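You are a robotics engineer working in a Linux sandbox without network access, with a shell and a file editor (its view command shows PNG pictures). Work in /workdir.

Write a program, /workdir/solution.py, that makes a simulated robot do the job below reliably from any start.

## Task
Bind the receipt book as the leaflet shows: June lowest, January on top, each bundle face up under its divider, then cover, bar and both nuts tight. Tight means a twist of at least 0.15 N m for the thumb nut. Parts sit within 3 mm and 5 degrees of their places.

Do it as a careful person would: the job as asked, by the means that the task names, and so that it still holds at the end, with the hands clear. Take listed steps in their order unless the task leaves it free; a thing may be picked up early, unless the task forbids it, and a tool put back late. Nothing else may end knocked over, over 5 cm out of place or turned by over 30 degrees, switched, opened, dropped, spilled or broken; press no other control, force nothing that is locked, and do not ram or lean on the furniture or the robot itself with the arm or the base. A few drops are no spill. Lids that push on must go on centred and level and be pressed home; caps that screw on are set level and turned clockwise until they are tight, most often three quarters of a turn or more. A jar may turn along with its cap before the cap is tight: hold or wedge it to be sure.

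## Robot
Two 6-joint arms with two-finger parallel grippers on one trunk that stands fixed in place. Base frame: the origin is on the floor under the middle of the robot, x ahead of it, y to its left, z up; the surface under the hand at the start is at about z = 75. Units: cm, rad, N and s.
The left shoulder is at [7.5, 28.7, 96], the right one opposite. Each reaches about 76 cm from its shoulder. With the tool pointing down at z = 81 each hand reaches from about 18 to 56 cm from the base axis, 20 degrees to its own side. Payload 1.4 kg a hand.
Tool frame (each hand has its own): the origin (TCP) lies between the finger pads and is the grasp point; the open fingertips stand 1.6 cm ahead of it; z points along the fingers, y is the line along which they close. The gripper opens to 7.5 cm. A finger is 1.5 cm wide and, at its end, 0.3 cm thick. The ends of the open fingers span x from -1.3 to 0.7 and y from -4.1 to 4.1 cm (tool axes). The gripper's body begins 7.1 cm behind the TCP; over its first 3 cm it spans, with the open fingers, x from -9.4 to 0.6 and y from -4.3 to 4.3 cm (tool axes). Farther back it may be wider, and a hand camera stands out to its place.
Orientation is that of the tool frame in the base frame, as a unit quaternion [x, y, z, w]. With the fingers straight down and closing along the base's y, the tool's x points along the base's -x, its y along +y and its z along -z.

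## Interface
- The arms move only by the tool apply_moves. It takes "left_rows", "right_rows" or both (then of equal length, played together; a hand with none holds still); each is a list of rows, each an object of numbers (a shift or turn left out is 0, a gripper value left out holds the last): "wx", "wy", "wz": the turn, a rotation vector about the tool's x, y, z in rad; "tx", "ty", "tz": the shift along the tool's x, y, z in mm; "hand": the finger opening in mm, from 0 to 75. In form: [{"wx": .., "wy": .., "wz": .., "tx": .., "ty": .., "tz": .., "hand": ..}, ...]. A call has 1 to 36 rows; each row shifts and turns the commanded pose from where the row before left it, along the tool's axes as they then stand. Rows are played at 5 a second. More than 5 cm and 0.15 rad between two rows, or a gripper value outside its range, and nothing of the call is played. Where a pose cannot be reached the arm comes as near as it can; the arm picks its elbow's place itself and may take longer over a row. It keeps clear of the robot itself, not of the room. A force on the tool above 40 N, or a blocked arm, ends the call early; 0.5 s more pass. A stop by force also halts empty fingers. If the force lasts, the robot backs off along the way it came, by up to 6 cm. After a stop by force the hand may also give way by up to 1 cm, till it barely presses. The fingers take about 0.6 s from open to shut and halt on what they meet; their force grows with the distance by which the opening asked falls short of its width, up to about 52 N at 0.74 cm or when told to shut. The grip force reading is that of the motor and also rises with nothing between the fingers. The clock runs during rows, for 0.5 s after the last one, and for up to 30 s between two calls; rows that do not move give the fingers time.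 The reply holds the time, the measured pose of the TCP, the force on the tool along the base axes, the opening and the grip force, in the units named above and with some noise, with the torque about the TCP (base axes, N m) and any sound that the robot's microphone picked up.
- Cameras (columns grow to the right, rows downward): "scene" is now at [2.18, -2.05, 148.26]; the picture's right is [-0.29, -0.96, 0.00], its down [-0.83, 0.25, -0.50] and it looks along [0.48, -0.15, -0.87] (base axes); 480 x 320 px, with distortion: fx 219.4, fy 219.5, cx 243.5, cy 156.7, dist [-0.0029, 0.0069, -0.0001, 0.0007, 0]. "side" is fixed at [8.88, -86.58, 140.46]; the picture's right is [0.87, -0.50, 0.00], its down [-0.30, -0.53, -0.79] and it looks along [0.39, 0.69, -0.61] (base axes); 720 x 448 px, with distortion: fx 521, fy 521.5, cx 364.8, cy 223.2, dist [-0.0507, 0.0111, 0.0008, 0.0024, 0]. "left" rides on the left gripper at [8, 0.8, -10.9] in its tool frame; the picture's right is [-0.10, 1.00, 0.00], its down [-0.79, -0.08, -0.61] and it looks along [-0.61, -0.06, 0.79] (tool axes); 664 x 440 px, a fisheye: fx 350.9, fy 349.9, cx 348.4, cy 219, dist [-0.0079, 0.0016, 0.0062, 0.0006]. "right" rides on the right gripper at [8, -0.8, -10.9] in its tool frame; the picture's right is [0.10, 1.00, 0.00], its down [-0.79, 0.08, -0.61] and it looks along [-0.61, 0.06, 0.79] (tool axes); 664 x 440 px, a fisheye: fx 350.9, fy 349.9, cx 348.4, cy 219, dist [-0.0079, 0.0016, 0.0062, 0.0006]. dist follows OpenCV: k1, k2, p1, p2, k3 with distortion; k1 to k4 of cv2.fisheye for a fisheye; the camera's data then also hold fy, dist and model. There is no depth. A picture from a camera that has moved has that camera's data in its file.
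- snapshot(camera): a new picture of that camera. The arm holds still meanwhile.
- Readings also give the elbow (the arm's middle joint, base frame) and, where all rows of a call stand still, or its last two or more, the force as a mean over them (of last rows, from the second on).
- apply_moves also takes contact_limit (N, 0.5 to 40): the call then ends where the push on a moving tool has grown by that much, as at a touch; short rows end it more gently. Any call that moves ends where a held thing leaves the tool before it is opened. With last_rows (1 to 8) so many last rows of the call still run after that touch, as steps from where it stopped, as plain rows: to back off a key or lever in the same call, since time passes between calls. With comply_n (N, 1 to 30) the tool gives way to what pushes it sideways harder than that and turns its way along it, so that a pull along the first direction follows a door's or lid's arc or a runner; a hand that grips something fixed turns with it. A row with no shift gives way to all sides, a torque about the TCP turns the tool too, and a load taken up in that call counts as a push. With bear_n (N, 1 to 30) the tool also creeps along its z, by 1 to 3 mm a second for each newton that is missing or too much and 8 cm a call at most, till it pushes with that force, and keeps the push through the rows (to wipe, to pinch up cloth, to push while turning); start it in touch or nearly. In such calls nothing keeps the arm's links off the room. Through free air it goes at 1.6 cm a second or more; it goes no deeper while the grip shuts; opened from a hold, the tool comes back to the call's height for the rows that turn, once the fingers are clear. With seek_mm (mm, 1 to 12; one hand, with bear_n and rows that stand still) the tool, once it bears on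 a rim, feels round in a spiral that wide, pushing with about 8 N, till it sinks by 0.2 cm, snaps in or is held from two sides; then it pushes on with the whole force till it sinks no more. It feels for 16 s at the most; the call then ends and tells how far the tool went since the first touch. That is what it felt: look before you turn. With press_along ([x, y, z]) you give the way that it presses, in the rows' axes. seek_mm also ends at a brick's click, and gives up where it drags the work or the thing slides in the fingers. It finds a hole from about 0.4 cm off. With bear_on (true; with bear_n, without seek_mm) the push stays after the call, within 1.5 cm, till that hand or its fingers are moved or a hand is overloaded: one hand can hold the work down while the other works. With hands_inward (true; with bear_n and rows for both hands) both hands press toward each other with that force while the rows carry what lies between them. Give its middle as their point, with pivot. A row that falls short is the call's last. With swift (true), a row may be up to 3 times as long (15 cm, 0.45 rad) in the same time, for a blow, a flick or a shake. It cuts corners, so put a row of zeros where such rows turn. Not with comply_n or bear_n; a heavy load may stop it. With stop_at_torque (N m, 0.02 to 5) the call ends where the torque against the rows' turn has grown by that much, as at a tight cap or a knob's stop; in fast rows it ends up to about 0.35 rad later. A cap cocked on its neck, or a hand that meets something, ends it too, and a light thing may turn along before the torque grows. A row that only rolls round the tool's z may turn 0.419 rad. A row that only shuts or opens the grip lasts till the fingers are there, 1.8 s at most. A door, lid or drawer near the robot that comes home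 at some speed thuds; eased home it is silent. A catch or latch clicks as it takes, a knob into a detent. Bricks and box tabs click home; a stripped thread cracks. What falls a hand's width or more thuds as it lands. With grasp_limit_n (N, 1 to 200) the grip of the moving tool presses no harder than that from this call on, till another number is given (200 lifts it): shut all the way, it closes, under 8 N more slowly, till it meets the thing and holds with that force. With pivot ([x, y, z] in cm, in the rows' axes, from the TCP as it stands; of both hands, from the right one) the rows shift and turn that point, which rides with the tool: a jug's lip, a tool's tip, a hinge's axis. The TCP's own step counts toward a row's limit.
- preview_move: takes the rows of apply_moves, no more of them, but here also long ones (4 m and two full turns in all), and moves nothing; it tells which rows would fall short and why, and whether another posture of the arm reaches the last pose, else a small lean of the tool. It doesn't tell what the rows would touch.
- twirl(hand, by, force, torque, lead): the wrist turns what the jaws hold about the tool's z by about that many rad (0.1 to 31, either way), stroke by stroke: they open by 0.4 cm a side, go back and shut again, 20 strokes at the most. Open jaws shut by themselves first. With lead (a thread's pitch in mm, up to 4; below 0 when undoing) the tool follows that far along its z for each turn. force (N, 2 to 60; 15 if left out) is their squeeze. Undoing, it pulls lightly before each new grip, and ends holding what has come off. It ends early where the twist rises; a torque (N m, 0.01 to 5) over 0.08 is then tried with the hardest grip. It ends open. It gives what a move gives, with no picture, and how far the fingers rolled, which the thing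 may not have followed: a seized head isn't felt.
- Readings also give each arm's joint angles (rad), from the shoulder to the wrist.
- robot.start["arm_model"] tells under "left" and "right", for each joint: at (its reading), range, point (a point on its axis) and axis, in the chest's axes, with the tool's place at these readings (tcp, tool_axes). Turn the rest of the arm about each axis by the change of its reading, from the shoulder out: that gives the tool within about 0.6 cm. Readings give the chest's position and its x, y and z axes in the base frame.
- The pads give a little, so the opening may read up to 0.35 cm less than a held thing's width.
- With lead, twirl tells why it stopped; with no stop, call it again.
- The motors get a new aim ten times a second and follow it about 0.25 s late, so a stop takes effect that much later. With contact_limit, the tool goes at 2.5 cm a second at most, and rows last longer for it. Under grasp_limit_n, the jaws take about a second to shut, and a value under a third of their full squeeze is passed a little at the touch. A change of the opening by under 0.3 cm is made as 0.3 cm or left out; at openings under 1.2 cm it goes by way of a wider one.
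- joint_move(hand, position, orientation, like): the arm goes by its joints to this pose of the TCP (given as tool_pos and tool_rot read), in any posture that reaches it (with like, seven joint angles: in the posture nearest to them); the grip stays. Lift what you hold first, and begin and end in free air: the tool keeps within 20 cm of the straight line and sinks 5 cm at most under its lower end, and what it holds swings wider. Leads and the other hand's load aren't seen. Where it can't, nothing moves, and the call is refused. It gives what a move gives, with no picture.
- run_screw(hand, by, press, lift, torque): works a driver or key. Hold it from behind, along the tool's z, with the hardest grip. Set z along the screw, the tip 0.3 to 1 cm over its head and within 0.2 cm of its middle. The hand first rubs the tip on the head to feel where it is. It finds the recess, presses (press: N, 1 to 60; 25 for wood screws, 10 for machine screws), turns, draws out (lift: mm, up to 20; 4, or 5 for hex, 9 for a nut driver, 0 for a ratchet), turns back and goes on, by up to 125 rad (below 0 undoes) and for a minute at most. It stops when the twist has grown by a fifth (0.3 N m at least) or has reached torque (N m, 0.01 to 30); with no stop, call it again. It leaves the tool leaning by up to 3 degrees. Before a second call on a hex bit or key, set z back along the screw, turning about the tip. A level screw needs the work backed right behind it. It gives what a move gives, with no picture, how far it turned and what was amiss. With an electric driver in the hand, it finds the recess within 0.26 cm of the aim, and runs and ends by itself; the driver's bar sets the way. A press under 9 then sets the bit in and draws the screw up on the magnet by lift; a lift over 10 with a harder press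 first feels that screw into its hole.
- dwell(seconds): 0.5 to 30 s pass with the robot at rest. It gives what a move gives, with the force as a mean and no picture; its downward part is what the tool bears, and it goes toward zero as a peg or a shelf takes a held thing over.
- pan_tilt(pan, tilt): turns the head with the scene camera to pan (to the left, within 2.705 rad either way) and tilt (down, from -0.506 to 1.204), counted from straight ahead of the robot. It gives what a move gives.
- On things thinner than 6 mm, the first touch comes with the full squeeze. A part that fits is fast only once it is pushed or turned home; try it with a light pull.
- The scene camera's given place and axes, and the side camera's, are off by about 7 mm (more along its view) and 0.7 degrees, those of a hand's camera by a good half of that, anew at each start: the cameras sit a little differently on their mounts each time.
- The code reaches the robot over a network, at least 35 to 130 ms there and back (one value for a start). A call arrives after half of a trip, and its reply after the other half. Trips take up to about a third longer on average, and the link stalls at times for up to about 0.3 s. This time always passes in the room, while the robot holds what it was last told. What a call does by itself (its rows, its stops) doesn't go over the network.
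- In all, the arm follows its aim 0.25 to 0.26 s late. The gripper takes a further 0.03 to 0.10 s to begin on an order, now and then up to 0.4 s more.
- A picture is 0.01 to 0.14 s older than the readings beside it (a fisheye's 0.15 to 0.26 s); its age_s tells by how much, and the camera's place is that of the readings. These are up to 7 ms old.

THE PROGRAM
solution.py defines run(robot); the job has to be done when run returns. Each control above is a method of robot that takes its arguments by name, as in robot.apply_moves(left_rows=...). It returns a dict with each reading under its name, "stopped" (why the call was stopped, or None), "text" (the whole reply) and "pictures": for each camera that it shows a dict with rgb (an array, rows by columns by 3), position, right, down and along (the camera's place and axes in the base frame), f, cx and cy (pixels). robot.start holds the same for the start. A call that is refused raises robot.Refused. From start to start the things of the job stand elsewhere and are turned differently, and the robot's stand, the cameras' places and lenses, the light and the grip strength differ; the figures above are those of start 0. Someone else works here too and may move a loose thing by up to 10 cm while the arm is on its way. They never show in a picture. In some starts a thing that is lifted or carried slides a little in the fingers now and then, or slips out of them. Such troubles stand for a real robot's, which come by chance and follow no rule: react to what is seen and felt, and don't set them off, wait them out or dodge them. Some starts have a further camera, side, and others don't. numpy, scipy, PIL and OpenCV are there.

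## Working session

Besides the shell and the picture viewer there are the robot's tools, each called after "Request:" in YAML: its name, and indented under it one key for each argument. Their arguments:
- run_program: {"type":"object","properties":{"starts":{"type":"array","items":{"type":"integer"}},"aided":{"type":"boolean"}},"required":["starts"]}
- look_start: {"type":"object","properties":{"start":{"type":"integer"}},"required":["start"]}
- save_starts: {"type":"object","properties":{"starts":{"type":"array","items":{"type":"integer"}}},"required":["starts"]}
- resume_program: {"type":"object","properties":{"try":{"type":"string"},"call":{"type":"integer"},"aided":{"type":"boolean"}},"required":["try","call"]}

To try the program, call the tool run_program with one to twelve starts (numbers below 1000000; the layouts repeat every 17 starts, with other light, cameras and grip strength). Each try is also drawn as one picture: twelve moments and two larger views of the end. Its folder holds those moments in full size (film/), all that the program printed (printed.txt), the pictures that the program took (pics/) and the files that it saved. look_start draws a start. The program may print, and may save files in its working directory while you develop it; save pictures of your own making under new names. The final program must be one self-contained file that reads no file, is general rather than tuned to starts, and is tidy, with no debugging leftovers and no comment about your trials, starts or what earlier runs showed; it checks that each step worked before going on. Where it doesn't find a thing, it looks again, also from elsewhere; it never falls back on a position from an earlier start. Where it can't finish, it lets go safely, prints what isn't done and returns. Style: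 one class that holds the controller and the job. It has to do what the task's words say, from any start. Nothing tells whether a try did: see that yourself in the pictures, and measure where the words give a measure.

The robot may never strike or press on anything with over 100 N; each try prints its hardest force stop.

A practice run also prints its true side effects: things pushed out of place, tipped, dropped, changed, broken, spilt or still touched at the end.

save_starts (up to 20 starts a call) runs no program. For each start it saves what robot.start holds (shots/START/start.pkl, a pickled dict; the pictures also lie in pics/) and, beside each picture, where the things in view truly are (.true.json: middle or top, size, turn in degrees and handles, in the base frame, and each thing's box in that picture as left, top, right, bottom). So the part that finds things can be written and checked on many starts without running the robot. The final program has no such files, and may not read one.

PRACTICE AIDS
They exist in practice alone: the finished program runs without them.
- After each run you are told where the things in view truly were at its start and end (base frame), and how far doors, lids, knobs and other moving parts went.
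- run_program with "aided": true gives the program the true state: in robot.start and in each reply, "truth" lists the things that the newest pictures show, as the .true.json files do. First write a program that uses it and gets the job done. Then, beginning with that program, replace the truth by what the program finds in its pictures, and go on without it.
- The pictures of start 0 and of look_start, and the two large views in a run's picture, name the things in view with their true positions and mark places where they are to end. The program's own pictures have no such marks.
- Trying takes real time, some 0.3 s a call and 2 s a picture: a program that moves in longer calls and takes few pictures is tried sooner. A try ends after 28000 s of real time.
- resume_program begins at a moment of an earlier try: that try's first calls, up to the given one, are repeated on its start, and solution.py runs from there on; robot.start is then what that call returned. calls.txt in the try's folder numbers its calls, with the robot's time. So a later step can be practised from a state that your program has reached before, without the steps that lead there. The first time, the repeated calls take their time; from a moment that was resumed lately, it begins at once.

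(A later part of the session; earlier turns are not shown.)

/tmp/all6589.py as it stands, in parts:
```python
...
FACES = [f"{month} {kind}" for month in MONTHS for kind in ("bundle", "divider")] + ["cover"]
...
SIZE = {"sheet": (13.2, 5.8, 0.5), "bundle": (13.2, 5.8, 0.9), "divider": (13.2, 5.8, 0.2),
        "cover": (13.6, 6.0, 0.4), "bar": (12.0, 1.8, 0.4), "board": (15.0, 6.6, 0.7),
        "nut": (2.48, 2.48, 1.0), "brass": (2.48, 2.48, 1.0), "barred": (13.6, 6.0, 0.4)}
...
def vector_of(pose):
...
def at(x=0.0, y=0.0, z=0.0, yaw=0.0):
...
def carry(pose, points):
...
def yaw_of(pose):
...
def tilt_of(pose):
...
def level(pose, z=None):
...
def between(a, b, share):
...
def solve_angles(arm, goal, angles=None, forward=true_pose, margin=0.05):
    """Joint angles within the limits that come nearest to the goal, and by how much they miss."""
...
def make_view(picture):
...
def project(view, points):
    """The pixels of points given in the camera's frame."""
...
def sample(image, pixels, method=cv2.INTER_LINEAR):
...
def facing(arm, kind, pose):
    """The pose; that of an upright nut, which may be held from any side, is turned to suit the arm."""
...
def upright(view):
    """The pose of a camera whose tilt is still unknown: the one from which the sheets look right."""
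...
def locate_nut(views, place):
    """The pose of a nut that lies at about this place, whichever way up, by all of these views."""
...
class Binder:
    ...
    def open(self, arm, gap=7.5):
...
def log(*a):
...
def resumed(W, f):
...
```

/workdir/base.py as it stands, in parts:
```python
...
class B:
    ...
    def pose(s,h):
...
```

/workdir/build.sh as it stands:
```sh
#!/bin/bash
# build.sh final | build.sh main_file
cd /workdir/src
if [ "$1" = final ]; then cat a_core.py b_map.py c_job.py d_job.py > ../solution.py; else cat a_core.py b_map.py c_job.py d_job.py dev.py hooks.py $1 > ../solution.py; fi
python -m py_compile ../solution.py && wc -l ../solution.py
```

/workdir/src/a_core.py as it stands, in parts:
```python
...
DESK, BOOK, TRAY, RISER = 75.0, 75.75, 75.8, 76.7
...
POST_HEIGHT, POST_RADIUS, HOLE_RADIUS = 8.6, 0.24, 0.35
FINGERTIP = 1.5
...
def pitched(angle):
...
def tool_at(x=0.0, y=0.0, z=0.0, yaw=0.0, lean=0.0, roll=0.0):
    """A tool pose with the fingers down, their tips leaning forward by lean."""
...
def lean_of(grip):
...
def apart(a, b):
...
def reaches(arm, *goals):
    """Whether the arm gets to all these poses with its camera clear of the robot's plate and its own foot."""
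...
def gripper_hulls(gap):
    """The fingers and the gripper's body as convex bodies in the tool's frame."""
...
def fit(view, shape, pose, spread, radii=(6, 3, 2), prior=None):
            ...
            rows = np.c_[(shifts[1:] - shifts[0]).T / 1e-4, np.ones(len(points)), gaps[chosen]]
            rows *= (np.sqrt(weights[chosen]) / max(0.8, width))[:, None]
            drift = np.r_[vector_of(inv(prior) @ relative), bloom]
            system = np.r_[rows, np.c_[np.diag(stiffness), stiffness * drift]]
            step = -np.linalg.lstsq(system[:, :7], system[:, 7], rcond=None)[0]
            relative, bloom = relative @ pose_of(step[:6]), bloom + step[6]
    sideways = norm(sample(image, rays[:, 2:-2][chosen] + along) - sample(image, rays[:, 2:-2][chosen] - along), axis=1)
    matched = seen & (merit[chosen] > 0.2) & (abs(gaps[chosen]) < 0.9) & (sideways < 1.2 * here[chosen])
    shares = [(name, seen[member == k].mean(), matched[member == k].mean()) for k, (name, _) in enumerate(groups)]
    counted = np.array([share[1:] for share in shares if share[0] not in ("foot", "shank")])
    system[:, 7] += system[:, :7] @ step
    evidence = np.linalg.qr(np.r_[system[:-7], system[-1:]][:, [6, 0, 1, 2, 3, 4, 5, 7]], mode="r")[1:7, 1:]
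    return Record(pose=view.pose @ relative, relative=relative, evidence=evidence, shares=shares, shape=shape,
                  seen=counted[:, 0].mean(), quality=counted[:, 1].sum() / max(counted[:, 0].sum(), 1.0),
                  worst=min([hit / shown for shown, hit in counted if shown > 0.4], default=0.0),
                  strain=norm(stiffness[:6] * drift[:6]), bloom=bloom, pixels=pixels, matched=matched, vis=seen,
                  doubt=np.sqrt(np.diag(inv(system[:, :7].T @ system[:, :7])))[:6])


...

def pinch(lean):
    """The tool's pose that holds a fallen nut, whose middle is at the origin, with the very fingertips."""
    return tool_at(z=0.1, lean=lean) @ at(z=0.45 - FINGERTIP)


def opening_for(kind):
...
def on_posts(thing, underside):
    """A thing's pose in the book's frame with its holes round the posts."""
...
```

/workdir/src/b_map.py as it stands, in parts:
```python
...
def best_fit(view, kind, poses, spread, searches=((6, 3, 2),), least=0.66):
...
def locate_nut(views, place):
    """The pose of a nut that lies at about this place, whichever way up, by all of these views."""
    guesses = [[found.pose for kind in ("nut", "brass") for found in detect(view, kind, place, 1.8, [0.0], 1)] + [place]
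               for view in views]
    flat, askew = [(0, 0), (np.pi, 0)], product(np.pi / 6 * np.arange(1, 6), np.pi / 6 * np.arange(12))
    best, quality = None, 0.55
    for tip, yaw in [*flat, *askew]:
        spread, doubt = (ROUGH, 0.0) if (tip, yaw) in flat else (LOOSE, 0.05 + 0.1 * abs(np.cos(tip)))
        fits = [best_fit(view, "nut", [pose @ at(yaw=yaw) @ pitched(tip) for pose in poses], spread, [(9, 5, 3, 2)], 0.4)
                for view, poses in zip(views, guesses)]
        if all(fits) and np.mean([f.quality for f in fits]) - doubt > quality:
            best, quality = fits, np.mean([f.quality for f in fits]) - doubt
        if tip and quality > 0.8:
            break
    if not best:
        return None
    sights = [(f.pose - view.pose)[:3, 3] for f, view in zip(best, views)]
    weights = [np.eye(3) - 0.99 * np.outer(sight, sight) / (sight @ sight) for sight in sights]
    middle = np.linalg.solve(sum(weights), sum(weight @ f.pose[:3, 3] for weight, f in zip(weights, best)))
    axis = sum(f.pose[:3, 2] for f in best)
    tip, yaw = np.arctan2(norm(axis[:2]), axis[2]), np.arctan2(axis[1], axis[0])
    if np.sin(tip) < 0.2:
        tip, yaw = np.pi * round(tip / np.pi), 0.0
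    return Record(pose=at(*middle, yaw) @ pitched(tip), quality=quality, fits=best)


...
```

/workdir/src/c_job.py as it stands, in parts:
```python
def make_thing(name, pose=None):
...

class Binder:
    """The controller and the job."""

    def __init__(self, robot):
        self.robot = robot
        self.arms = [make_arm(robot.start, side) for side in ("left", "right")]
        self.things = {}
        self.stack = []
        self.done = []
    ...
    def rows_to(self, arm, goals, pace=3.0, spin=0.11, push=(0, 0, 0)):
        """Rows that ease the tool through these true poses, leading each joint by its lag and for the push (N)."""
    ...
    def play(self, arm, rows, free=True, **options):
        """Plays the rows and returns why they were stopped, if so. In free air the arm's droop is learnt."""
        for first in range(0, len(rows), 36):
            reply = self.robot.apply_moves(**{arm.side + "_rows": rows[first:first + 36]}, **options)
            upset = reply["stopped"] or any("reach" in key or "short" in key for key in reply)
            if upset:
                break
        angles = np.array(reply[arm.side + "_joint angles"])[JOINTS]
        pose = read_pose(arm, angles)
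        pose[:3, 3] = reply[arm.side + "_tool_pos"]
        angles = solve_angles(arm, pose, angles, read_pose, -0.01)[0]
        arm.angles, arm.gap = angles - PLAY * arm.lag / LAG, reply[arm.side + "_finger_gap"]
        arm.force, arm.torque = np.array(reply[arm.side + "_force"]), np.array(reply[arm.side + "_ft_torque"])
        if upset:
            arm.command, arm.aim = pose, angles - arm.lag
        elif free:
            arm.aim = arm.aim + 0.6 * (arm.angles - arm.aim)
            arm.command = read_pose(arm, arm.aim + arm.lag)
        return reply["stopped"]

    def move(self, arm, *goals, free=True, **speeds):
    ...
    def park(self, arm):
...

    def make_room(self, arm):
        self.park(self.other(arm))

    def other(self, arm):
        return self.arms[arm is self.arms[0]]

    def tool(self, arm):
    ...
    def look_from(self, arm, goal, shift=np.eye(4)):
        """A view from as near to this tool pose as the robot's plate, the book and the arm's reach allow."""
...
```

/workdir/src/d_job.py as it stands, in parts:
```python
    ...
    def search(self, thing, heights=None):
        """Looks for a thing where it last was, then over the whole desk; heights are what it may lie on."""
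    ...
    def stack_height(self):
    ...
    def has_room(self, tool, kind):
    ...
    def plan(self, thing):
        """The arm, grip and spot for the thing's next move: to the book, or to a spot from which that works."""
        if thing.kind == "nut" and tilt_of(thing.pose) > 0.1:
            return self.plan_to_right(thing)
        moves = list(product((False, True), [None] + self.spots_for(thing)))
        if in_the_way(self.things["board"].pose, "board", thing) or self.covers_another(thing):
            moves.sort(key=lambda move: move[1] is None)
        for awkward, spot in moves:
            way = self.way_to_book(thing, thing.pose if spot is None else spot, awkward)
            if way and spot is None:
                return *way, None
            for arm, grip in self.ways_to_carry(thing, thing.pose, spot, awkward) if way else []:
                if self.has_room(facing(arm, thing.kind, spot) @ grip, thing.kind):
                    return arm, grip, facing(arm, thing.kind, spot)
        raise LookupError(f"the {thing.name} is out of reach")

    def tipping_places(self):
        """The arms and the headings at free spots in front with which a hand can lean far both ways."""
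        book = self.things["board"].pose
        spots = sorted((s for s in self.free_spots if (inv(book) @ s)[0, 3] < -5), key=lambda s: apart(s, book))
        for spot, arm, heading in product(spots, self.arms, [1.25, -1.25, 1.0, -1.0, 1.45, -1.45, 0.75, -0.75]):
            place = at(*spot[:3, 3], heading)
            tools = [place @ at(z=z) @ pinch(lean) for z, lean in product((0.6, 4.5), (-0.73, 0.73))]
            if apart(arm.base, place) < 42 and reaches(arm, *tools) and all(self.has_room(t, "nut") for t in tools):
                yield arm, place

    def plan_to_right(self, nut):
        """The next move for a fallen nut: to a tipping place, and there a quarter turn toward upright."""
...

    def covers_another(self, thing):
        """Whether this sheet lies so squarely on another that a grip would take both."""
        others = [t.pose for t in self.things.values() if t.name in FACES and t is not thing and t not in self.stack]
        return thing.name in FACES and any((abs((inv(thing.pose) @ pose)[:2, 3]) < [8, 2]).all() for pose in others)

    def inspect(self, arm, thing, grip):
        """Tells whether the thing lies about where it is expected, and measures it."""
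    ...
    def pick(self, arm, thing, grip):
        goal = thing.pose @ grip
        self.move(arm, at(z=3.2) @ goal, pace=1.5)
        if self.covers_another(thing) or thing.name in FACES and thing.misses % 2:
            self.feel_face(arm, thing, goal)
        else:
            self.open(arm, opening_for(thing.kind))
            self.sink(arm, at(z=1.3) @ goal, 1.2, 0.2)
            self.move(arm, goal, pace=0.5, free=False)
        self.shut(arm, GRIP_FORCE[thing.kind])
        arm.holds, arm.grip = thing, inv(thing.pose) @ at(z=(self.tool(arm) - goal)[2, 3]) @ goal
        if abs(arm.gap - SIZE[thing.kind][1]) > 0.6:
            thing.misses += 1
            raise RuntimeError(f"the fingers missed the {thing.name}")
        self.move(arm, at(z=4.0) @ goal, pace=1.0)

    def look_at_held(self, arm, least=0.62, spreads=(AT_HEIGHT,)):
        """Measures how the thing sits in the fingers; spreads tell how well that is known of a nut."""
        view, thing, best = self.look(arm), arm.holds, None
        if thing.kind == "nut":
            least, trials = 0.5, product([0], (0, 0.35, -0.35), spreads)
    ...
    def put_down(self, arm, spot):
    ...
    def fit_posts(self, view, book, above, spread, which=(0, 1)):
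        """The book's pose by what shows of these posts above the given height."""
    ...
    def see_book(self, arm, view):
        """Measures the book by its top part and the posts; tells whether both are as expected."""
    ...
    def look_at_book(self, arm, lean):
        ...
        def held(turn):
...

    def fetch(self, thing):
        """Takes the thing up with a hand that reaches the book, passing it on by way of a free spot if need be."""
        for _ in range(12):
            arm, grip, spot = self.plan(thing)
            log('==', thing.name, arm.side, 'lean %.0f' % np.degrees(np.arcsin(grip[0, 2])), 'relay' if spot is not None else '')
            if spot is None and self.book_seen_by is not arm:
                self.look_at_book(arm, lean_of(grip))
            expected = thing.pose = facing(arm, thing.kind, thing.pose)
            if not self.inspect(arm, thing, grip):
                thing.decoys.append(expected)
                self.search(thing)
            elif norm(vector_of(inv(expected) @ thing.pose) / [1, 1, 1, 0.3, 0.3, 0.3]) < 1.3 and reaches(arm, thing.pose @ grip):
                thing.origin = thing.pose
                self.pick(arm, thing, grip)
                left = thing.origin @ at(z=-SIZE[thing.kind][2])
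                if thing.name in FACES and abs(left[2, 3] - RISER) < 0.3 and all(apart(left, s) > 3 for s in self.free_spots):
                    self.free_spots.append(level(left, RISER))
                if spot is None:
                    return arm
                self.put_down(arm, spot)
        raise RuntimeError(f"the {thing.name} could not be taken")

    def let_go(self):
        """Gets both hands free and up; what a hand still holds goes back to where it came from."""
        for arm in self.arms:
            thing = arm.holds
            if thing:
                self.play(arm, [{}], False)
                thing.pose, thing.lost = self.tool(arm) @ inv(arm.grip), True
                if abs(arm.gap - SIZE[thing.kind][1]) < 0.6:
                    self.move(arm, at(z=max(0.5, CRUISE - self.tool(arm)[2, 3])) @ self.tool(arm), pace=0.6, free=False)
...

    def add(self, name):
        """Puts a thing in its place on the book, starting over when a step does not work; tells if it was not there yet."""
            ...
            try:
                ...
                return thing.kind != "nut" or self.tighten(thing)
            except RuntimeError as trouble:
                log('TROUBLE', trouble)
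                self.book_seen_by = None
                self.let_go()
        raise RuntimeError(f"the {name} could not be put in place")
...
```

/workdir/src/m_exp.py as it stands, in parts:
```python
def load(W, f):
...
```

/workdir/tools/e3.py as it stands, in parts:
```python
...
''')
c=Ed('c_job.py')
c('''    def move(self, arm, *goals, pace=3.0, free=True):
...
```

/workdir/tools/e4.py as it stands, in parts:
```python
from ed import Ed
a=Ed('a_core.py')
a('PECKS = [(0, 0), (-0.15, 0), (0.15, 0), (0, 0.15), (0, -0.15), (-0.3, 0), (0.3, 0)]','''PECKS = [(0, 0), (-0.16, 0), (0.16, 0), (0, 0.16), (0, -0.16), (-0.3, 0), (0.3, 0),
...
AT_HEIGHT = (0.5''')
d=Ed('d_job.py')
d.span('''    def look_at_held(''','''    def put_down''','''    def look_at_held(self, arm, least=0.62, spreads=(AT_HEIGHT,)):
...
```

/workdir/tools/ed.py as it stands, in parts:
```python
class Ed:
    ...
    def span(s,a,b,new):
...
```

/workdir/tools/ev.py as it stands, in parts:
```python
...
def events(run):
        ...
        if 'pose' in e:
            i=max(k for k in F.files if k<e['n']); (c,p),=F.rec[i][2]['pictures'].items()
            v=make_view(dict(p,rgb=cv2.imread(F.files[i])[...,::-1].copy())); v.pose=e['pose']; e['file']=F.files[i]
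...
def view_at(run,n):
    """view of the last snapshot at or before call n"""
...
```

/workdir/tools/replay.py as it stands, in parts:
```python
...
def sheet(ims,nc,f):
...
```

View /workdir/v/a.png

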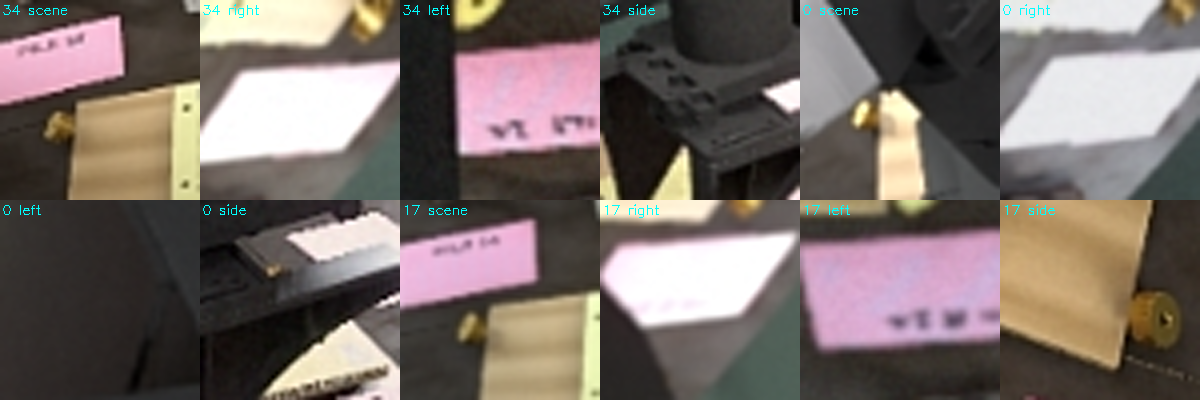

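```bash
cd /workdir/tools
cat > x7.py <<'E'
from ev import *
run='018_start34'
P=at(63.0,29.6,76.3)
for ns in ([356],[528],[685],[356,685],[528,685],[356,528],[50,356]):
    f=locate_nut([view_at(run,n) for n in ns],P)
    print(ns, f and (f.pose[:3,3].round(2), np.degrees(tilt_of(f.pose)).round(), np.degrees(yaw_of(f.pose)).round(), round(f.quality,2)))
v=view_at(run,356); print(v.arm.base[:3,3], v.arm.errors[8:11], v.arm.limits)
ims=[]
B={0:(50.5,-12),1:(50.5,-17),2:(40.5,-7),4:(40.5,-7),6:(40.5,-7),10:(40.5,-7),3:(45.5,-7),12:(45.5,-7),5:(45.5,-17),7:(35.5,-2),8:(40.5,3),9:(40.5,-2),11:(40.5,-12),15:(40.5,-12),13:(45.5,-2),14:(45.5,-2),16:(45.5,3)}
for s in (2,19,3,20,6,23,10,27,11,28):
    st=pickle.load(open('/workdir/shots/%d/start.pkl'%s,'rb'))
    for c in('scene','left'):
        v=make_view(st['pictures'][c]); bx,by=B[s%17]
        g=np.dstack(np.meshgrid(bx+np.arange(-18,18,1/7.),by+38-np.arange(-8,8,1/7.),[76.]))
        im=sample(v.rgb,project(v,carry(inv(v.pose),g)))[...,::-1].copy(); cv2.putText(im,'%d %s'%(s,c),(2,14),0,.45,(255,255,0),1); ims.append(im)
sheet(ims,4,'a.png')
E
python x7.py; cat ../src/m_exp.py; cat u4.py
```

```text
[356] (array([64.29, 29.9 , 76.24]), np.float64(38.0), np.float64(84.0), np.float64(0.7))
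[528] (array([64.09, 29.57, 76.39]), np.float64(38.0), np.float64(83.0), np.float64(0.76))
[685] (array([63.93, 30.17, 76.6 ]), np.float64(38.0), np.float64(86.0), np.float64(0.66))
[356, 685] (array([64.65, 30.2 , 76.05]), np.float64(38.0), np.float64(85.0), np.float64(0.68))
[528, 685] (array([64.73, 30.27, 76.01]), np.float64(38.0), np.float64(85.0), np.float64(0.71))
[356, 528] (array([64.39, 29.92, 76.17]), np.float64(39.0), np.float64(85.0), np.float64(0.73))
[50, 356] (array([64.25, 29.79, 76.28]), np.float64(34.0), np.float64(90.0), np.float64(0.56))
[ 6.   30.01 91.91] [-0.22 -0.01 -0.3 ] [[-2.58  3.02]
 [-1.54  2.06]
 [ 0.03  3.05]
 [-1.54  1.54]
 [ 0.03  3.11]
 [-2.06  2.06]]
def load(W, f):
    s = resumed(W, '/workdir/runs/' + f)
    for t in s.things.values(): t.decoys = []
    return s
def spoil(s, passes):
    nut = s.things.setdefault('far nut', make_thing('far nut')); s.search(nut)
    arm, place = [p for p in s.tipping_places() if p[0].side == 'left'][-1]
    grip = next(g for a, g in s.ways_to_carry(nut, nut.pose, place, False) if a is arm)
    s.inspect(arm, nut, grip); s.pick(arm, nut, grip); s.put_down(arm, facing(arm, 'nut', place @ at(z=1.)))
    for a, b in ((1., 1.3), (1.24, .8))[:passes]:
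        s.move(arm, place @ at(z=4) @ pinch(-.7)); s.sink(arm, place @ at(z=a + .3) @ pinch(-.7), 1.2, .2); s.move(arm, place @ at(z=a) @ pinch(-.7), pace=.5, free=False)
        s.shut(arm, 15); s.move(arm, place @ at(z=3) @ pinch(-.7), place @ at(z=3) @ pinch(.7), pace=1)
        s.sink(arm, place @ at(z=b + .5) @ pinch(.7), 1., .2); s.move(arm, place @ at(z=b) @ pinch(.7), pace=.5, free=False); s.open(arm, 4.3); s.move(arm, place @ at(z=4) @ pinch(.7))
        s.look(arm); log('spoiled', rawnut())
    nut.lost = True
def main(W):
    t = W.start['time_s']; log('t', t)
    if t < 600:
        s = load(W, '015_start11/state/0385_March_divider.pkl')
        for arm in s.arms: resync(s, arm)
        th = s.things['March divider']; s.free_spots.append(level(th.pose, RISER)); th.pose = at(31.66, -34, 77.08); s.book_seen_by = None
        s.add('March divider')
    elif abs(t - 739) < 6:
        s = load(W, '015_start19/state/0594_far_nut.pkl')
        spoil(s, 2)
        nut = s.things['far nut']; arm = s.fetch(nut); book = s.things['board'].pose
        tip = facing(arm, "nut", book @ on_posts(nut, POST_HEIGHT)); low, high = turning_range(arm, tip, arm.grip)
        tip = tip @ at(yaw=np.clip(-yaw_of(tip @ arm.grip), low, high)); s.travel(arm, at(z=1.6) @ tip @ arm.grip); s.look_at_held(arm)
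        for off in ((.25, 0), (0, .3), (-.2, -.3), (-.15, .1), (0, 0)):
            log('OFFSET', off); s.thread(arm, at(*off) @ tip); s.look(arm); log('board', show(W.truth['board']), rawnut())
            s.move(arm, at(z=2.5) @ s.tool(arm), pace=.3, free=False); s.look_at_held(arm)
    else:
        s = load(W, '015_start30/state/0635_far_nut.pkl'); s.add('far nut'); s.done.append('far nut'); s.look_at_book(s.arms[1], .2)
    log('END')
def resync(s, arm):
    F = pickle.load(open('/workdir/runs/015_start11/rec.pkl', 'rb'))[1][:406]; C = arm.command
    for k, kw, e in F[385:]:
        if k == 'apply_moves' and arm.side + '_rows' in kw:
            for r in kw[arm.side + '_rows']: C = C @ pose_of([r.get(a, 0) / 10 for a in ('tx', 'ty', 'tz')] + [r.get(a, 0) for a in ('wx', 'wy', 'wz')])
    s.play(arm, [{}], False); arm.aim = arm.angles; arm.command = read_pose(arm, arm.aim + arm.lag)
from ev import *
import time
from multiprocessing import Pool
def one(s):
    st=pickle.load(open(sorted(glob.glob('/workdir/runs/011_start7/state/*'))[0],'rb')); F=Fake('/workdir/runs/011_start7')
    import json
    T={}
    for f in glob.glob('/workdir/shots/%d/pics/*.true.json'%s):
        d=json.load(open(f)); T.update(conv(d if isinstance(d,list) else d.get('things',d)))
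    b=Binder(F); out=[]; t0=time.time()
    for n in ['board']+ORDER:
        k=n.split()[-1]; P=T.get('nut' if k=='nut' else n)
        if n=='near nut' or P is None: P=level(T['board']@at(11,38),76.8)
        b.things[n]=Record(name=n,kind=k,pose=P,misses=0,decoys=[])
    for n in ORDER:
        t=b.things[n]; k=t.kind
        while 1:
            try: arm,g,spot=b.plan(t)
            except LookupError: out.append('XX '); break
            sh=(g@at(z=FINGERTIP))[0,3]
            out.append('%s%.0f%s%s'%(arm.side[0],np.degrees(np.arcsin(g[0,2])),"'" if abs(sh)>.1 else '',('>' if spot[2,3]-SIZE[k][2]>76 else '_') if spot is not None else ' '))
            if n in FACES and abs(t.pose[2,3]-SIZE[k][2]-RISER)<.3 and all(apart(t.pose,q)>3 for q in b.free_spots): b.free_spots.append(level(t.pose,RISER))
            t.pose=spot if spot is not None else b.things['board'].pose
            if spot is None: break
        if k=='nut':
            arm,g,a,e=b.way_to_turn(T['board']@on_posts(t,7.6)); out.append('(%s%.0f %.1f %.1f) '%(arm.side[0],np.degrees(lean_of(g)),a,e))
    return '%2d %s %.0fs'%(s,''.join(out),time.time()-t0)
for r in Pool(4).map(one,(0,1,2,3,5,7,8,9,11,13,16)): print(r)
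```

View /workdir/v/a.png

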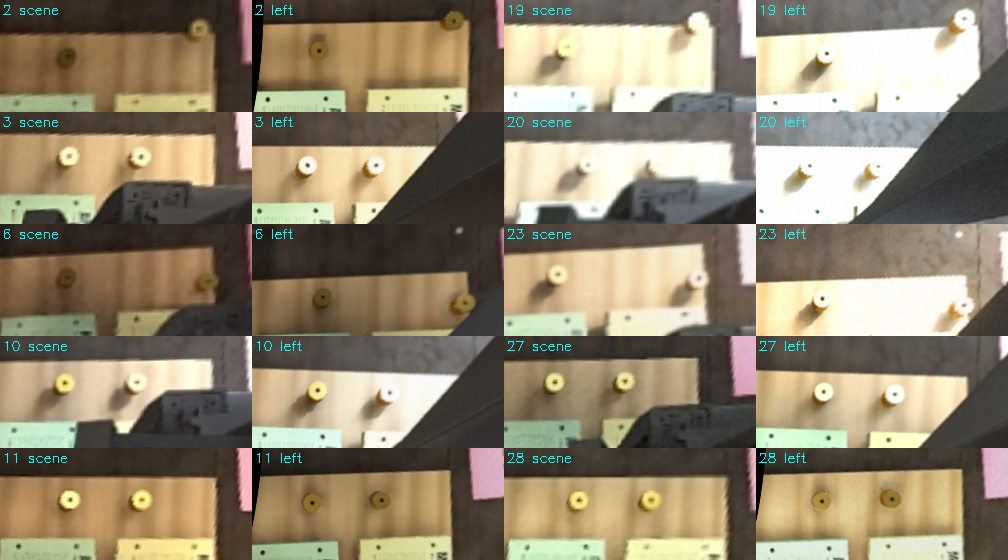

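```bash
cd /workdir/tools && cat ed.py && cat > e1.py <<'E'
from ed import *
a=Ed('a_core.py'); d=Ed('d_job.py')
a('''def pinch(lean):
    """The tool's pose that holds a fallen nut, whose middle is at the origin, with the very fingertips."""
    return tool_at(z=0.1, lean=lean) @ at(z=0.45 - FINGERTIP)
''','''def middle_height(nut):
    """How far the middle of a nut in this pose lies above what it rests on."""
    up, out = np.cos(tilt_of(nut)), np.sin(tilt_of(nut))
    return max(0.6 * abs(up) + 1.24 * out, up + 0.7 * out)


def pinches(nut):
    """Grips across the head of a fallen nut that keep the hand off what it lies on and off the risers."""
    tips = list(product((-0.5, 0.6), (-2.4, 2.4), [0]))
    hand = np.vstack(gripper_hulls(opening_for("nut"))[2:])
    for yaw, lean in product(np.radians(range(0, 360, 10)), np.radians(range(-175, 181, 5))):
        middle = tool_at(yaw=yaw, lean=lean)
        steep = -(nut @ middle)[2, 2]
        room = carry(nut @ middle, tips)[:, 2].min() - nut[2, 3] + middle_height(nut)
        if steep > 0.74 and room > 0:
            grip = middle @ at(z=min(0.4, (room + 0.1) / steep) - FINGERTIP)
            if carry(nut @ grip, hand)[:, 2].min() > RISER + 0.3:
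                yield grip
''')
d.span('    def tipping_places(self):','    def covers_another(','''    def tipping_place(self, arm):
        """A free spot in front, turned so that the hand can lean far both ways over it."""
        spots = [spot for spot in self.free_spots if (inv(self.things["board"].pose) @ spot)[0, 3] < -5]
        spots.sort(key=lambda spot: abs(apart(arm.base, spot) - 33))
        for spot, heading in product(spots, [1.25, -1.25, 1.0, -1.0, 1.45, -1.45, 0.75, -0.75]):
            place = at(*spot[:3, 3], heading)
            tools = [place @ tool_at(z=z, lean=lean) @ at(z=-1) for z, lean in product((0.7, 4.6), (-0.73, 0.73))]
            if self.arm_near(place) is arm and reaches(arm, *tools) and all(self.has_room(t, "nut") for t in tools):
                return place
        raise LookupError("there is no room to set a fallen nut upright")

    def way_to_right(self, arm, nut):
        """The grip and the spot for a fallen nut that leave it as nearly upright as one move can."""
        place, ways = self.tipping_place(arm), []
        for grip in pinches(nut.pose):
            tool, lean = nut.pose @ grip, lean_of(grip)
            rest = np.sign(lean) * np.pi / 2 * np.ceil((abs(lean) - 1.1) / (np.pi / 2))
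            last = np.clip(lean - rest, -0.7, 0.7)
            cost = abs(lean - last) + 5 * abs(tool[2, 1]) + 0.5 * tool[2, 2] + 10 * (not self.has_room(tool, "nut"))
            ways.append((cost, grip, place @ pitched(lean - last) @ at(yaw=-yaw_of(grip))))
        for _, grip, spot in sorted(ways, key=lambda way: way[0]):
            if reaches(arm, nut.pose @ grip, at(z=4) @ nut.pose @ grip):
                return grip, at(z=middle_height(spot)) @ spot
        raise LookupError(f"the fallen {nut.name} is out of reach")

''')
E
cp -r ../src ../bak/src_ctx7a; python e1.py; grep -n "def covers_another" -B3 ../src/d_job.py
```

```text
class Ed:
    def __init__(s,f): s.f='/workdir/src/'+f; s.s=open(s.f).read()
    def __call__(s,a,b):
        assert s.s.count(a)==1,(s.s.count(a),a); s.s=s.s.replace(a,b); open(s.f,'w').write(s.s)
    def span(s,a,b,new):
        assert s.s.count(a)==1,(s.s.count(a),a); i=s.s.index(a); j=s.s.index(b,i+1) if b else len(s.s); s.s=s.s[:i]+new+s.s[j:]; open(s.f,'w').write(s.s)
126-                return grip, at(z=middle_height(spot)) @ spot
127-        raise LookupError(f"the fallen {nut.name} is out of reach")
128-
129:    def covers_another(self, thing):
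```

```bash
cd /workdir/tools && cat > e2.py <<'E'
from ed import *
c=Ed('c_job.py'); d=Ed('d_job.py')
d('''        if thing.kind == "nut" and tilt_of(thing.pose) > 0.1:
            return self.plan_to_right(thing)
''','')
d.span('    def fetch(self, thing):','    def let_go(','''    def find_again(self, arm, thing, grip=None):
        """Measures the thing from close by, or else searches for it; tells whether it lay as expected."""
        expected = thing.pose = facing(arm, thing.kind, thing.pose)
        if not self.inspect(arm, thing, grip):
            thing.decoys.append(expected)
            self.search(thing)
            return False
        return norm(vector_of(inv(expected) @ thing.pose) / [1, 1, 1, 0.3, 0.3, 0.3]) < 1.3

    def right_nut(self, nut):
        """Turns a fallen nut toward upright."""
        arm = self.arm_near(nut.pose)
        if self.find_again(arm, nut) and has_fallen(nut):
            grip, spot = self.way_to_right(arm, nut)
            log('== right', arm.side, 'lean %.0f' % np.degrees(lean_of(grip)), (nut.pose @ grip)[2, :3], 'to tilt %.0f' % np.degrees(tilt_of(spot)))
            self.pick(arm, nut, grip)
            self.put_down(arm, spot)

    def fetch(self, thing):
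        """Takes the thing up with a hand that reaches the book, passing it on by way of a free spot if need be."""
        for _ in range(16):
            if has_fallen(thing):
                self.right_nut(thing)
                continue
            arm, grip, spot = self.plan(thing)
            log('==', thing.name, arm.side, 'lean %.0f' % np.degrees(np.arcsin(grip[0, 2])), 'relay' if spot is not None else '')
            if spot is None and self.book_seen_by is not arm:
                self.look_at_book(arm, lean_of(grip))
            if self.find_again(arm, thing, grip) and reaches(arm, thing.pose @ grip):
                self.pick(arm, thing, grip)
                if spot is None:
                    return arm
                self.put_down(arm, spot)
        raise RuntimeError(f"the {thing.name} could not be taken")

''')
d('''        goal = thing.pose @ grip
        self.move(arm, at(z=3.2) @ goal, pace=1.5)''','''        goal, thing.origin = thing.pose @ grip, thing.pose
        self.move(arm, at(z=3.2) @ goal, pace=1.5)''')
d('''        self.move(arm, at(z=4.0) @ goal, pace=1.0)

''','''        self.move(arm, at(z=4.0) @ goal, pace=1.0)
        on_riser = abs(thing.origin[2, 3] - SIZE[thing.kind][2] - RISER) < 0.3
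        if thing.name in FACES and on_riser and all(apart(thing.origin, spot) > 3 for spot in self.free_spots):
            self.free_spots.append(level(thing.origin, RISER))

''')
c('''class Binder:''','''def has_fallen(thing):
    return thing.kind == "nut" and tilt_of(thing.pose) > 0.1


class Binder:''')
c('''    def make_room(self, arm):
        self.park(self.other(arm))

    def other(self, arm):
        return self.arms[arm is self.arms[0]]
''','''    def make_room(self, arm):
        self.park(self.arms[arm is self.arms[0]])

    def arm_near(self, pose):
        return min(self.arms, key=lambda arm: apart(arm.base, pose))
''')
E
python e2.py; grep -n "self.other" ../src/[a-d]_*.py
cat > u5.py <<'E'
from ev import *
import time
def state(run,tag):
    b=Binder.__new__(Binder); vars(b).update(pickle.load(open(sorted(glob.glob('/workdir/runs/%s/state/*%s*'%(run,tag)))[0],'rb'))); return b
b=state('018_start34','near_nut'); nut=b.things.setdefault('near nut',make_thing('near nut')); arm=b.arms[0]
for x,y,t,yaw in ((64.4,30,38,85),(65.4,30,38,85),(66.4,30,38,85),(62,30,38,85),(64.4,30,34,95),(64.4,30,42,75),(64.4,30,90,85),(64.4,30,180,0),(45,30,90,30),(45,30,180,0),(45,30,37,200)):
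    nut.pose=at(x,y,75,np.radians(yaw))@pitched(np.radians(t)); nut.pose=at(z=middle_height(nut.pose))@nut.pose; t0=time.time()
    try:
        g,s=b.way_to_right(arm,nut); T=nut.pose@g
        print((x,y,t,yaw),'lean %.0f yaw %.0f'%(np.degrees(lean_of(g)),np.degrees(yaw_of(g))),'z',T[:3,2],'y',T[:3,1],'depth %.2f'%(1.5-norm(g[:3,3])),'end tilt %.0f'%np.degrees(tilt_of(s)),s[:3,3],solve_angles(arm,T)[0],solve_angles(arm,s@g)[0],'%.1fs'%(time.time()-t0))
    except LookupError as e: print((x,y,t,yaw),e,'%.1fs'%(time.time()-t0))
E
python u5.py
```

```text
(64.4, 30, 38, 85) lean 60 yaw -20 z [ 0.32  0.31 -0.9 ] y [-0.91  0.35 -0.21] depth 0.40 end tilt 20 [41.99 17.85 77.88] [0.02 1.21 0.77 0.92 1.88 1.17] [0.53 0.72 1.7  1.01 2.23 1.79] 0.6s
(65.4, 30, 38, 85) lean 50 yaw -30 z [ 0.39  0.09 -0.91] y [-0.83  0.47 -0.31] depth 0.40 end tilt 10 [41.99 17.85 77.81] [-0.05  1.22  0.78  0.84  1.64  0.99] [0.53 0.72 1.7  1.   2.23 1.79] 0.7s
(66.4, 30, 38, 85) lean 55 yaw -30 z [ 0.43  0.17 -0.89] y [-0.83  0.47 -0.31] depth 0.40 end tilt 15 [41.99 17.85 77.85] [-0.02  1.22  0.79  0.78  1.73  1.01] [0.53 0.72 1.7  1.01 2.23 1.79] 0.7s
(62, 30, 38, 85) lean 45 yaw -20 z [ 0.25  0.07 -0.97] y [-0.91  0.35 -0.21] depth 0.40 end tilt 5 [41.99 17.85 77.76] [-0.06  1.2   0.78  1.01  1.62  1.11] [0.53 0.73 1.7  1.   2.23 1.79] 0.5s
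(64.4, 30, 34, 95) lean 45 yaw -30 z [ 0.34  0.14 -0.93] y [-0.9   0.34 -0.28] depth 0.40 end tilt 5 [41.99 17.85 77.76] [-0.03  1.19  0.82  0.87  1.7   1.14] [0.53 0.73 1.7  1.   2.23 1.79] 0.7s
(64.4, 30, 42, 75) lean 60 yaw -20 z [ 0.36  0.18 -0.92] y [-0.84  0.49 -0.23] depth 0.40 end tilt 20 [41.99 17.85 77.88] [-0.01  1.2   0.79  0.88  1.74  0.99] [0.53 0.72 1.7  1.01 2.23 1.79] 0.5s
(64.4, 30, 90, 85) lean 90 yaw -20 z [ 0.34 -0.03 -0.94] y [-0.94  0.08 -0.34] depth 0.40 end tilt 90 [41.99 17.85 77.94] [-0.1   1.17  0.9   0.83  1.5   1.35] [0.2  0.63 1.79 0.83 1.56 1.41] 0.4s
(64.4, 30, 180, 0) lean -145 yaw -0 z [ 0.57  0.   -0.82] y [0. 1. 0.] depth 0.40 end tilt 105 [41.99 17.85 78.05] [-0.01  1.05  1.19  0.39  1.56 -0.05] [-0.05  0.94  1.56  1.05  0.92  1.05] 0.3s
(45, 30, 90, 30) lean 90 yaw -0 z [ 0.  0. -1.] y [-0.5   0.87  0.  ] depth 0.40 end tilt 90 [41.99 17.85 77.94] [-0.06  0.82  1.53  0.91  1.56  0.42] [0.2  0.63 1.79 0.83 1.56 1.41] 0.2s
(45, 30, 180, 0) lean -145 yaw -0 z [ 0.57  0.   -0.82] y [0. 1. 0.] depth 0.40 end tilt 105 [41.99 17.85 78.05] [-0.01  0.47  2.32 -0.14  1.56 -0.05] [-0.05  0.94  1.56  1.05  0.92  1.05] 0.3s
(45, 30, 37, 200) lean -35 yaw 180 z [ 0.03  0.01 -1.  ] y [-0.34  0.94  0.  ] depth 0.40 end tilt 0 [41.99 17.85 77.7 ] [-0.04  0.8   1.56  0.86  1.57  0.27] [-0.03  0.89  1.61  0.99  0.99  1.11] 0.2s
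```

```bash
cd /workdir/tools && cat > e3.py <<'E'
from ed import *
d=Ed('d_job.py')
d('''            if reaches(arm, nut.pose @ grip, at(z=4) @ nut.pose @ grip):
''','''            path = [at(z=4) @ between(nut.pose, spot, share) @ grip for share in (0, 0.3, 0.6)]
            if reaches(arm, nut.pose @ grip, *path):
''')
E
python e3.py; python u5.py | cut -c1-120; ls ../runs/018_start34/state | tail -4; cat ../src/m_stack.py
cat > ../src/m_exp2.py <<'E'
def main(W):
    import glob
    s = resumed(W, glob.glob('/workdir/runs/018_start34/state/*near_nut*')[0])
    s.add('near nut'); s.done.append('near nut')
    log('END')
E
cd .. && ./build.sh m_exp2.py
```

```text
(64.4, 30, 38, 85) lean 60 yaw -20 z [ 0.32  0.31 -0.9 ] y [-0.91  0.35 -0.21] depth 0.40 end tilt 20 [41.99 17.85 77.88
(65.4, 30, 38, 85) lean 50 yaw -30 z [ 0.39  0.09 -0.91] y [-0.83  0.47 -0.31] depth 0.40 end tilt 10 [41.99 17.85 77.81
(66.4, 30, 38, 85) lean 55 yaw -30 z [ 0.43  0.17 -0.89] y [-0.83  0.47 -0.31] depth 0.40 end tilt 15 [41.99 17.85 77.85
(62, 30, 38, 85) lean 45 yaw -20 z [ 0.25  0.07 -0.97] y [-0.91  0.35 -0.21] depth 0.40 end tilt 5 [41.99 17.85 77.76] [
(64.4, 30, 34, 95) lean 45 yaw -30 z [ 0.34  0.14 -0.93] y [-0.9   0.34 -0.28] depth 0.40 end tilt 5 [41.99 17.85 77.76]
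(64.4, 30, 42, 75) lean 60 yaw -20 z [ 0.36  0.18 -0.92] y [-0.84  0.49 -0.23] depth 0.40 end tilt 20 [41.99 17.85 77.88
(64.4, 30, 90, 85) lean 90 yaw -20 z [ 0.34 -0.03 -0.94] y [-0.94  0.08 -0.34] depth 0.40 end tilt 90 [41.99 17.85 77.94
(64.4, 30, 180, 0) lean -145 yaw -0 z [ 0.57  0.   -0.82] y [0. 1. 0.] depth 0.40 end tilt 105 [41.99 17.85 78.05] [-0.0
(45, 30, 90, 30) lean 90 yaw -0 z [ 0.  0. -1.] y [-0.5   0.87  0.  ] depth 0.40 end tilt 90 [41.99 17.85 77.94] [-0.06 
(45, 30, 180, 0) lean -145 yaw -0 z [ 0.57  0.   -0.82] y [0. 1. 0.] depth 0.40 end tilt 105 [41.99 17.85 78.05] [-0.01 
(45, 30, 37, 200) lean -35 yaw 180 z [ 0.03  0.01 -1.  ] y [-0.34  0.94  0.  ] depth 0.40 end tilt 0 [41.99 17.85 77.7 ]
0640_bar.pkl
0675_far_nut.pkl
0729_tighten.pkl
0876_near_nut.pkl
def main(W):
    Binder(W).do_job(); log('END')
1542 ../solution.py
```

```bash
cd /workdir/tools && cat > e4.py <<'E'
from ed import *
import re
a=Ed('a_core.py'); b=Ed('b_map.py'); c=Ed('c_job.py'); d=Ed('d_job.py')
a('''    return Record(pose=view.pose @ relative, relative=relative, evidence=evidence, shares=shares, shape=shape,
                  seen=counted[:, 0].mean(), quality=counted[:, 1].sum() / max(counted[:, 0].sum(), 1.0),
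                  worst=min([hit / shown for shown, hit in counted if shown > 0.4], default=0.0),
                  strain=norm(stiffness[:6] * drift[:6]), bloom=bloom, pixels=pixels, matched=matched, vis=seen,
                  doubt=np.sqrt(np.diag(inv(system[:, :7].T @ system[:, :7])))[:6])
''','''    return Record(pose=view.pose @ relative, relative=relative, evidence=evidence, matched=matched,
                  seen=counted[:, 0].mean(), quality=counted[:, 1].sum() / max(counted[:, 0].sum(), 1.0),
                  worst=min([hit / shown for shown, hit in counted if shown > 0.4], default=0.0),
                  pixels=pixels, vis=seen,  #D
                  strain=norm(stiffness[:6] * drift[:6]))
''')
a('''    shares = [(name, seen[member == k].mean(), matched[member == k].mean()) for k, (name, _) in enumerate(groups)]
    counted = np.array([share[1:] for share in shares if share[0] not in ("foot", "shank")])
''','''    counted = np.array([(seen[member == k].mean(), matched[member == k].mean())
                        for k, (name, _) in enumerate(groups) if name not in ("foot", "shank")])
''')
b(", quality=quality, fits=best)",", quality=quality)")
c('''        arm.force, arm.torque = np.array(reply[arm.side + "_force"]), np.array(reply[arm.side + "_ft_torque"])
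''','''        arm.force = np.array(reply[arm.side + "_force"])
        arm.torque = np.array(reply[arm.side + "_ft_torque"])  #D
''')
for e in (c,d):
    e.s=re.sub(r'(?m)^(\s*(log\(|self\.note|self\.dbg|self\.looks|self\.views).*)$',r'\1  #D',e.s); open(e.f,'w').write(e.s)
d('''            except RuntimeError as trouble:
                log('TROUBLE', trouble)  #D
''','''            except RuntimeError as trouble:
                log('TROUBLE', trouble)  #D
                print(f"Starting over with the {name}: {trouble}.")
''')
E
python e4.py; cd ..; cat > build.sh <<'E'
#!/bin/bash
# build.sh final | build.sh main_file   (lines ending in #D are dropped from the final build)
cd /workdir/src
if [ "$1" = final ]; then cat a_core.py b_map.py c_job.py d_job.py | grep -v '#D$' > ../solution.py; else cat a_core.py b_map.py c_job.py d_job.py dev.py hooks.py $1 > ../solution.py; fi
python -m py_compile ../solution.py && wc -l ../solution.py
E
./build.sh final; cat > tools/lint.py <<'E'
import ast,builtins,re,collections
s=open('/workdir/solution.py').read(); t=ast.parse(s)
defs=set(); uses=collections.Counter(); attrs=collections.Counter(); meths=[]; setat=set(); kw=set()
for n in ast.walk(t):
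    if isinstance(n,(ast.FunctionDef,ast.ClassDef)): defs.add(n.name)
    elif isinstance(n,ast.arg): defs.add(n.arg)
    elif isinstance(n,ast.alias): defs.add(n.asname or n.name)
    elif isinstance(n,ast.ExceptHandler) and n.name: defs.add(n.name)
    elif isinstance(n,ast.Name):
        if isinstance(n.ctx,ast.Load): uses[n.id]+=1
        else: defs.add(n.id)
    elif isinstance(n,ast.Attribute):
        if isinstance(n.ctx,ast.Load): attrs[n.attr]+=1
        else: setat.add(n.attr)
    if isinstance(n,ast.Call) and getattr(n.func,'id','')=='Record': kw|={k.arg for k in n.keywords if k.arg}
print('undefined',[u for u in uses if u not in defs and not hasattr(builtins,u)])
print('unused',[d for d in defs if not uses[d] and not attrs[d]])
print('unused fields',[d for d in setat|kw if not attrs[d]])
for f in ast.walk(t):
    if isinstance(f,ast.FunctionDef):
        st={n.id for n in ast.walk(f) if isinstance(n,ast.Name) and not isinstance(n.ctx,ast.Load)}|{a.arg for a in f.args.args}
        ld={n.id for n in ast.walk(f) if isinstance(n,ast.Name) and isinstance(n.ctx,ast.Load)}
        if st-ld-{'_','self'}: print(f.name,'unused locals',st-ld-{'_','self'})
        if 'self' in st and 'self' not in ld: print(f.name,'no self')
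print('self.missing',{n.attr for n in ast.walk(t) if isinstance(n,ast.Attribute) and getattr(n.value,'id','')=='self' and n.attr not in defs|setat})
for i,l in enumerate(s.split('\n')):
    if len(l)>120: print(i+1,len(l),l.strip())
E
python tools/lint.py
```

```text
1409 ../solution.py
undefined []
unused ['run', 'LYING', '_', '__init__']
unused fields []
rows_to no self
tool no self
discover no self
survey_poses no self
fit_posts no self
self.missing set()
678 121 fits = [best_fit(view, "nut", [pose @ at(yaw=yaw) @ pitched(tip) for pose in poses], spread, [(9, 5, 3, 2)], 0.4)
728 121 ends = np.r_[0, np.cumsum(np.maximum(norm(legs[:, :3], axis=1) / pace, norm(legs[:, 3:], axis=1) / spin) + 1e-6)]
859 122 for x, y, z, yaw, lean, roll in ((-9, 2, 91, 0, 0.1, 0), (-12, 26, 89, 0, -0.1, 0), (-2, 30, 88, 0.4, 0.25, 0.15),
950 121 view = self.look_from(self.arms[int(y < 0)], tool_at(x, y, TRAY, lean=min(0.3, (x - 33) / 50)) @ at(z=-13.5))
1175 127 if self.see_book(arm, self.look_from(arm, shift @ board.pose @ tool_at(z=height, lean=np.clip(lean, -0.2, 0.25)))):
1219 134 posts = self.fit_posts(view, book, min(holes + SIZE[thing.kind][2], POST_HEIGHT - 0.5), (0.15, 0.15, 0.1, 0.002, 0.002, 0.02))
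1261 123 ways.append((sweep - 2 * abs(lean - 0.22) - 0.02 * apart(arm.base, axis), arm, grip, start, start - sweep))
1283 121 self.play(arm, [row for share in (0.5, 1) for row in self.rows_to(arm, [held(start)], push=share * push)], False)
1370 124 """Puts a thing in its place on the book, starting over when a step does not work; tells if it was not there yet."""
1377 127 if (abs(vector_of(inv(seat) @ thing.pose)) < [0.6, 0.4, 0.7, 0.06, 0.06, 0.8 / SIZE[thing.kind][0]]).all():
```

```bash
cd /workdir/tools && cat > e5.py <<'E'
from ed import *
a=Ed('a_core.py'); b=Ed('b_map.py'); c=Ed('c_job.py'); d=Ed('d_job.py')
a('LYING = (0.5, 0.5, 0.12, 0.008, 0.008, 0.05)\n','')
b('''        fits = [best_fit(view, "nut", [pose @ at(yaw=yaw) @ pitched(tip) for pose in poses], spread, [(9, 5, 3, 2)], 0.4)
''','''        turn = at(yaw=yaw) @ pitched(tip)
        fits = [best_fit(view, "nut", [pose @ turn for pose in poses], spread, [(9, 5, 3, 2)], 0.4)
''')
c('''        ends = np.r_[0, np.cumsum(np.maximum(norm(legs[:, :3], axis=1) / pace, norm(legs[:, 3:], axis=1) / spin) + 1e-6)]
''','''        lengths = np.maximum(norm(legs[:, :3], axis=1) / pace, norm(legs[:, 3:], axis=1) / spin)
        ends = np.r_[0, np.cumsum(lengths + 1e-6)]
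''')
c('''        for x, y, z, yaw, lean, roll in ((-9, 2, 91, 0, 0.1, 0), (-12, 26, 89, 0, -0.1, 0), (-2, 30, 88, 0.4, 0.25, 0.15),
                                         (4, 16, 87, 0, 0.0, -0.15), (-14, 18, 88, -0.6, 0.35, 0),
                                         (-7, 2, 89, 0.3, 0.25, 0.2)):
''','''        for x, y, z, yaw, lean, roll in ((-9, 2, 91, 0, 0.1, 0), (-12, 26, 89, 0, -0.1, 0),
                                         (-2, 30, 88, 0.4, 0.25, 0.15), (4, 16, 87, 0, 0.0, -0.15),
                                         (-14, 18, 88, -0.6, 0.35, 0), (-7, 2, 89, 0.3, 0.25, 0.2)):
''')
d('''            view = self.look_from(self.arms[int(y < 0)], tool_at(x, y, TRAY, lean=min(0.3, (x - 33) / 50)) @ at(z=-13.5))
''','''            above = tool_at(x, y, TRAY, lean=min(0.3, (x - 33) / 50)) @ at(z=-13.5)
            view = self.look_from(self.arm_near(above), above)
''')
d('''            if self.see_book(arm, self.look_from(arm, shift @ board.pose @ tool_at(z=height, lean=np.clip(lean, -0.2, 0.25)))):
''','''            above = shift @ board.pose @ tool_at(z=height, lean=np.clip(lean, -0.2, 0.25))
            if self.see_book(arm, self.look_from(arm, above)):
''')
d('''        posts = self.fit_posts(view, book, min(holes + SIZE[thing.kind][2], POST_HEIGHT - 0.5), (0.15, 0.15, 0.1, 0.002, 0.002, 0.02))
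''','''        posts = self.fit_posts(view, book, min(holes + SIZE[thing.kind][2], POST_HEIGHT - 0.5),
                               (0.15, 0.15, 0.1, 0.002, 0.002, 0.02))
''')
d('''                ways.append((sweep - 2 * abs(lean - 0.22) - 0.02 * apart(arm.base, axis), arm, grip, start, start - sweep))
''','''                merit = sweep - 2 * abs(lean - 0.22) - 0.02 * apart(arm.base, axis)
                ways.append((merit, arm, grip, start, start - sweep))
''')
d('''        self.play(arm, [row for share in (0.5, 1) for row in self.rows_to(arm, [held(start)], push=share * push)], False)
''','''        rows = [row for share in (0.5, 1) for row in self.rows_to(arm, [held(start)], push=share * push)]
        self.play(arm, rows, False)
''')
d('''    def add(self, name):
        """Puts a thing in its place on the book, starting over when a step does not work; tells if it was not there yet."""
''','''    def is_seated(self, thing):
        """Whether a thing that got out of the fingers has come to lie in its place on the posts."""
        seat = self.things["board"].pose @ on_posts(thing, self.stack_height())
        allowed = [0.6, 0.4, 0.7, 0.06, 0.06, 0.8 / SIZE[thing.kind][0]]
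        return (abs(vector_of(inv(seat) @ thing.pose)) < allowed).all()

    def add(self, name):
        """Puts a thing in its place, starting over when a step does not work; tells whether there was work to do."""
''')
d('''                    seat = self.things["board"].pose @ on_posts(thing, self.stack_height())
                    if (abs(vector_of(inv(seat) @ thing.pose)) < [0.6, 0.4, 0.7, 0.06, 0.06, 0.8 / SIZE[thing.kind][0]]).all():
''','''                    if self.is_seated(thing):
''')
E
python e5.py; cd ..; ./build.sh final; python tools/lint.py; ./build.sh m_stack.py
```

```text
1420 ../solution.py
undefined []
unused ['__init__', '_', 'run']
unused fields []
rows_to no self
tool no self
discover no self
survey_poses no self
fit_posts no self
self.missing set()
1552 ../solution.py
```

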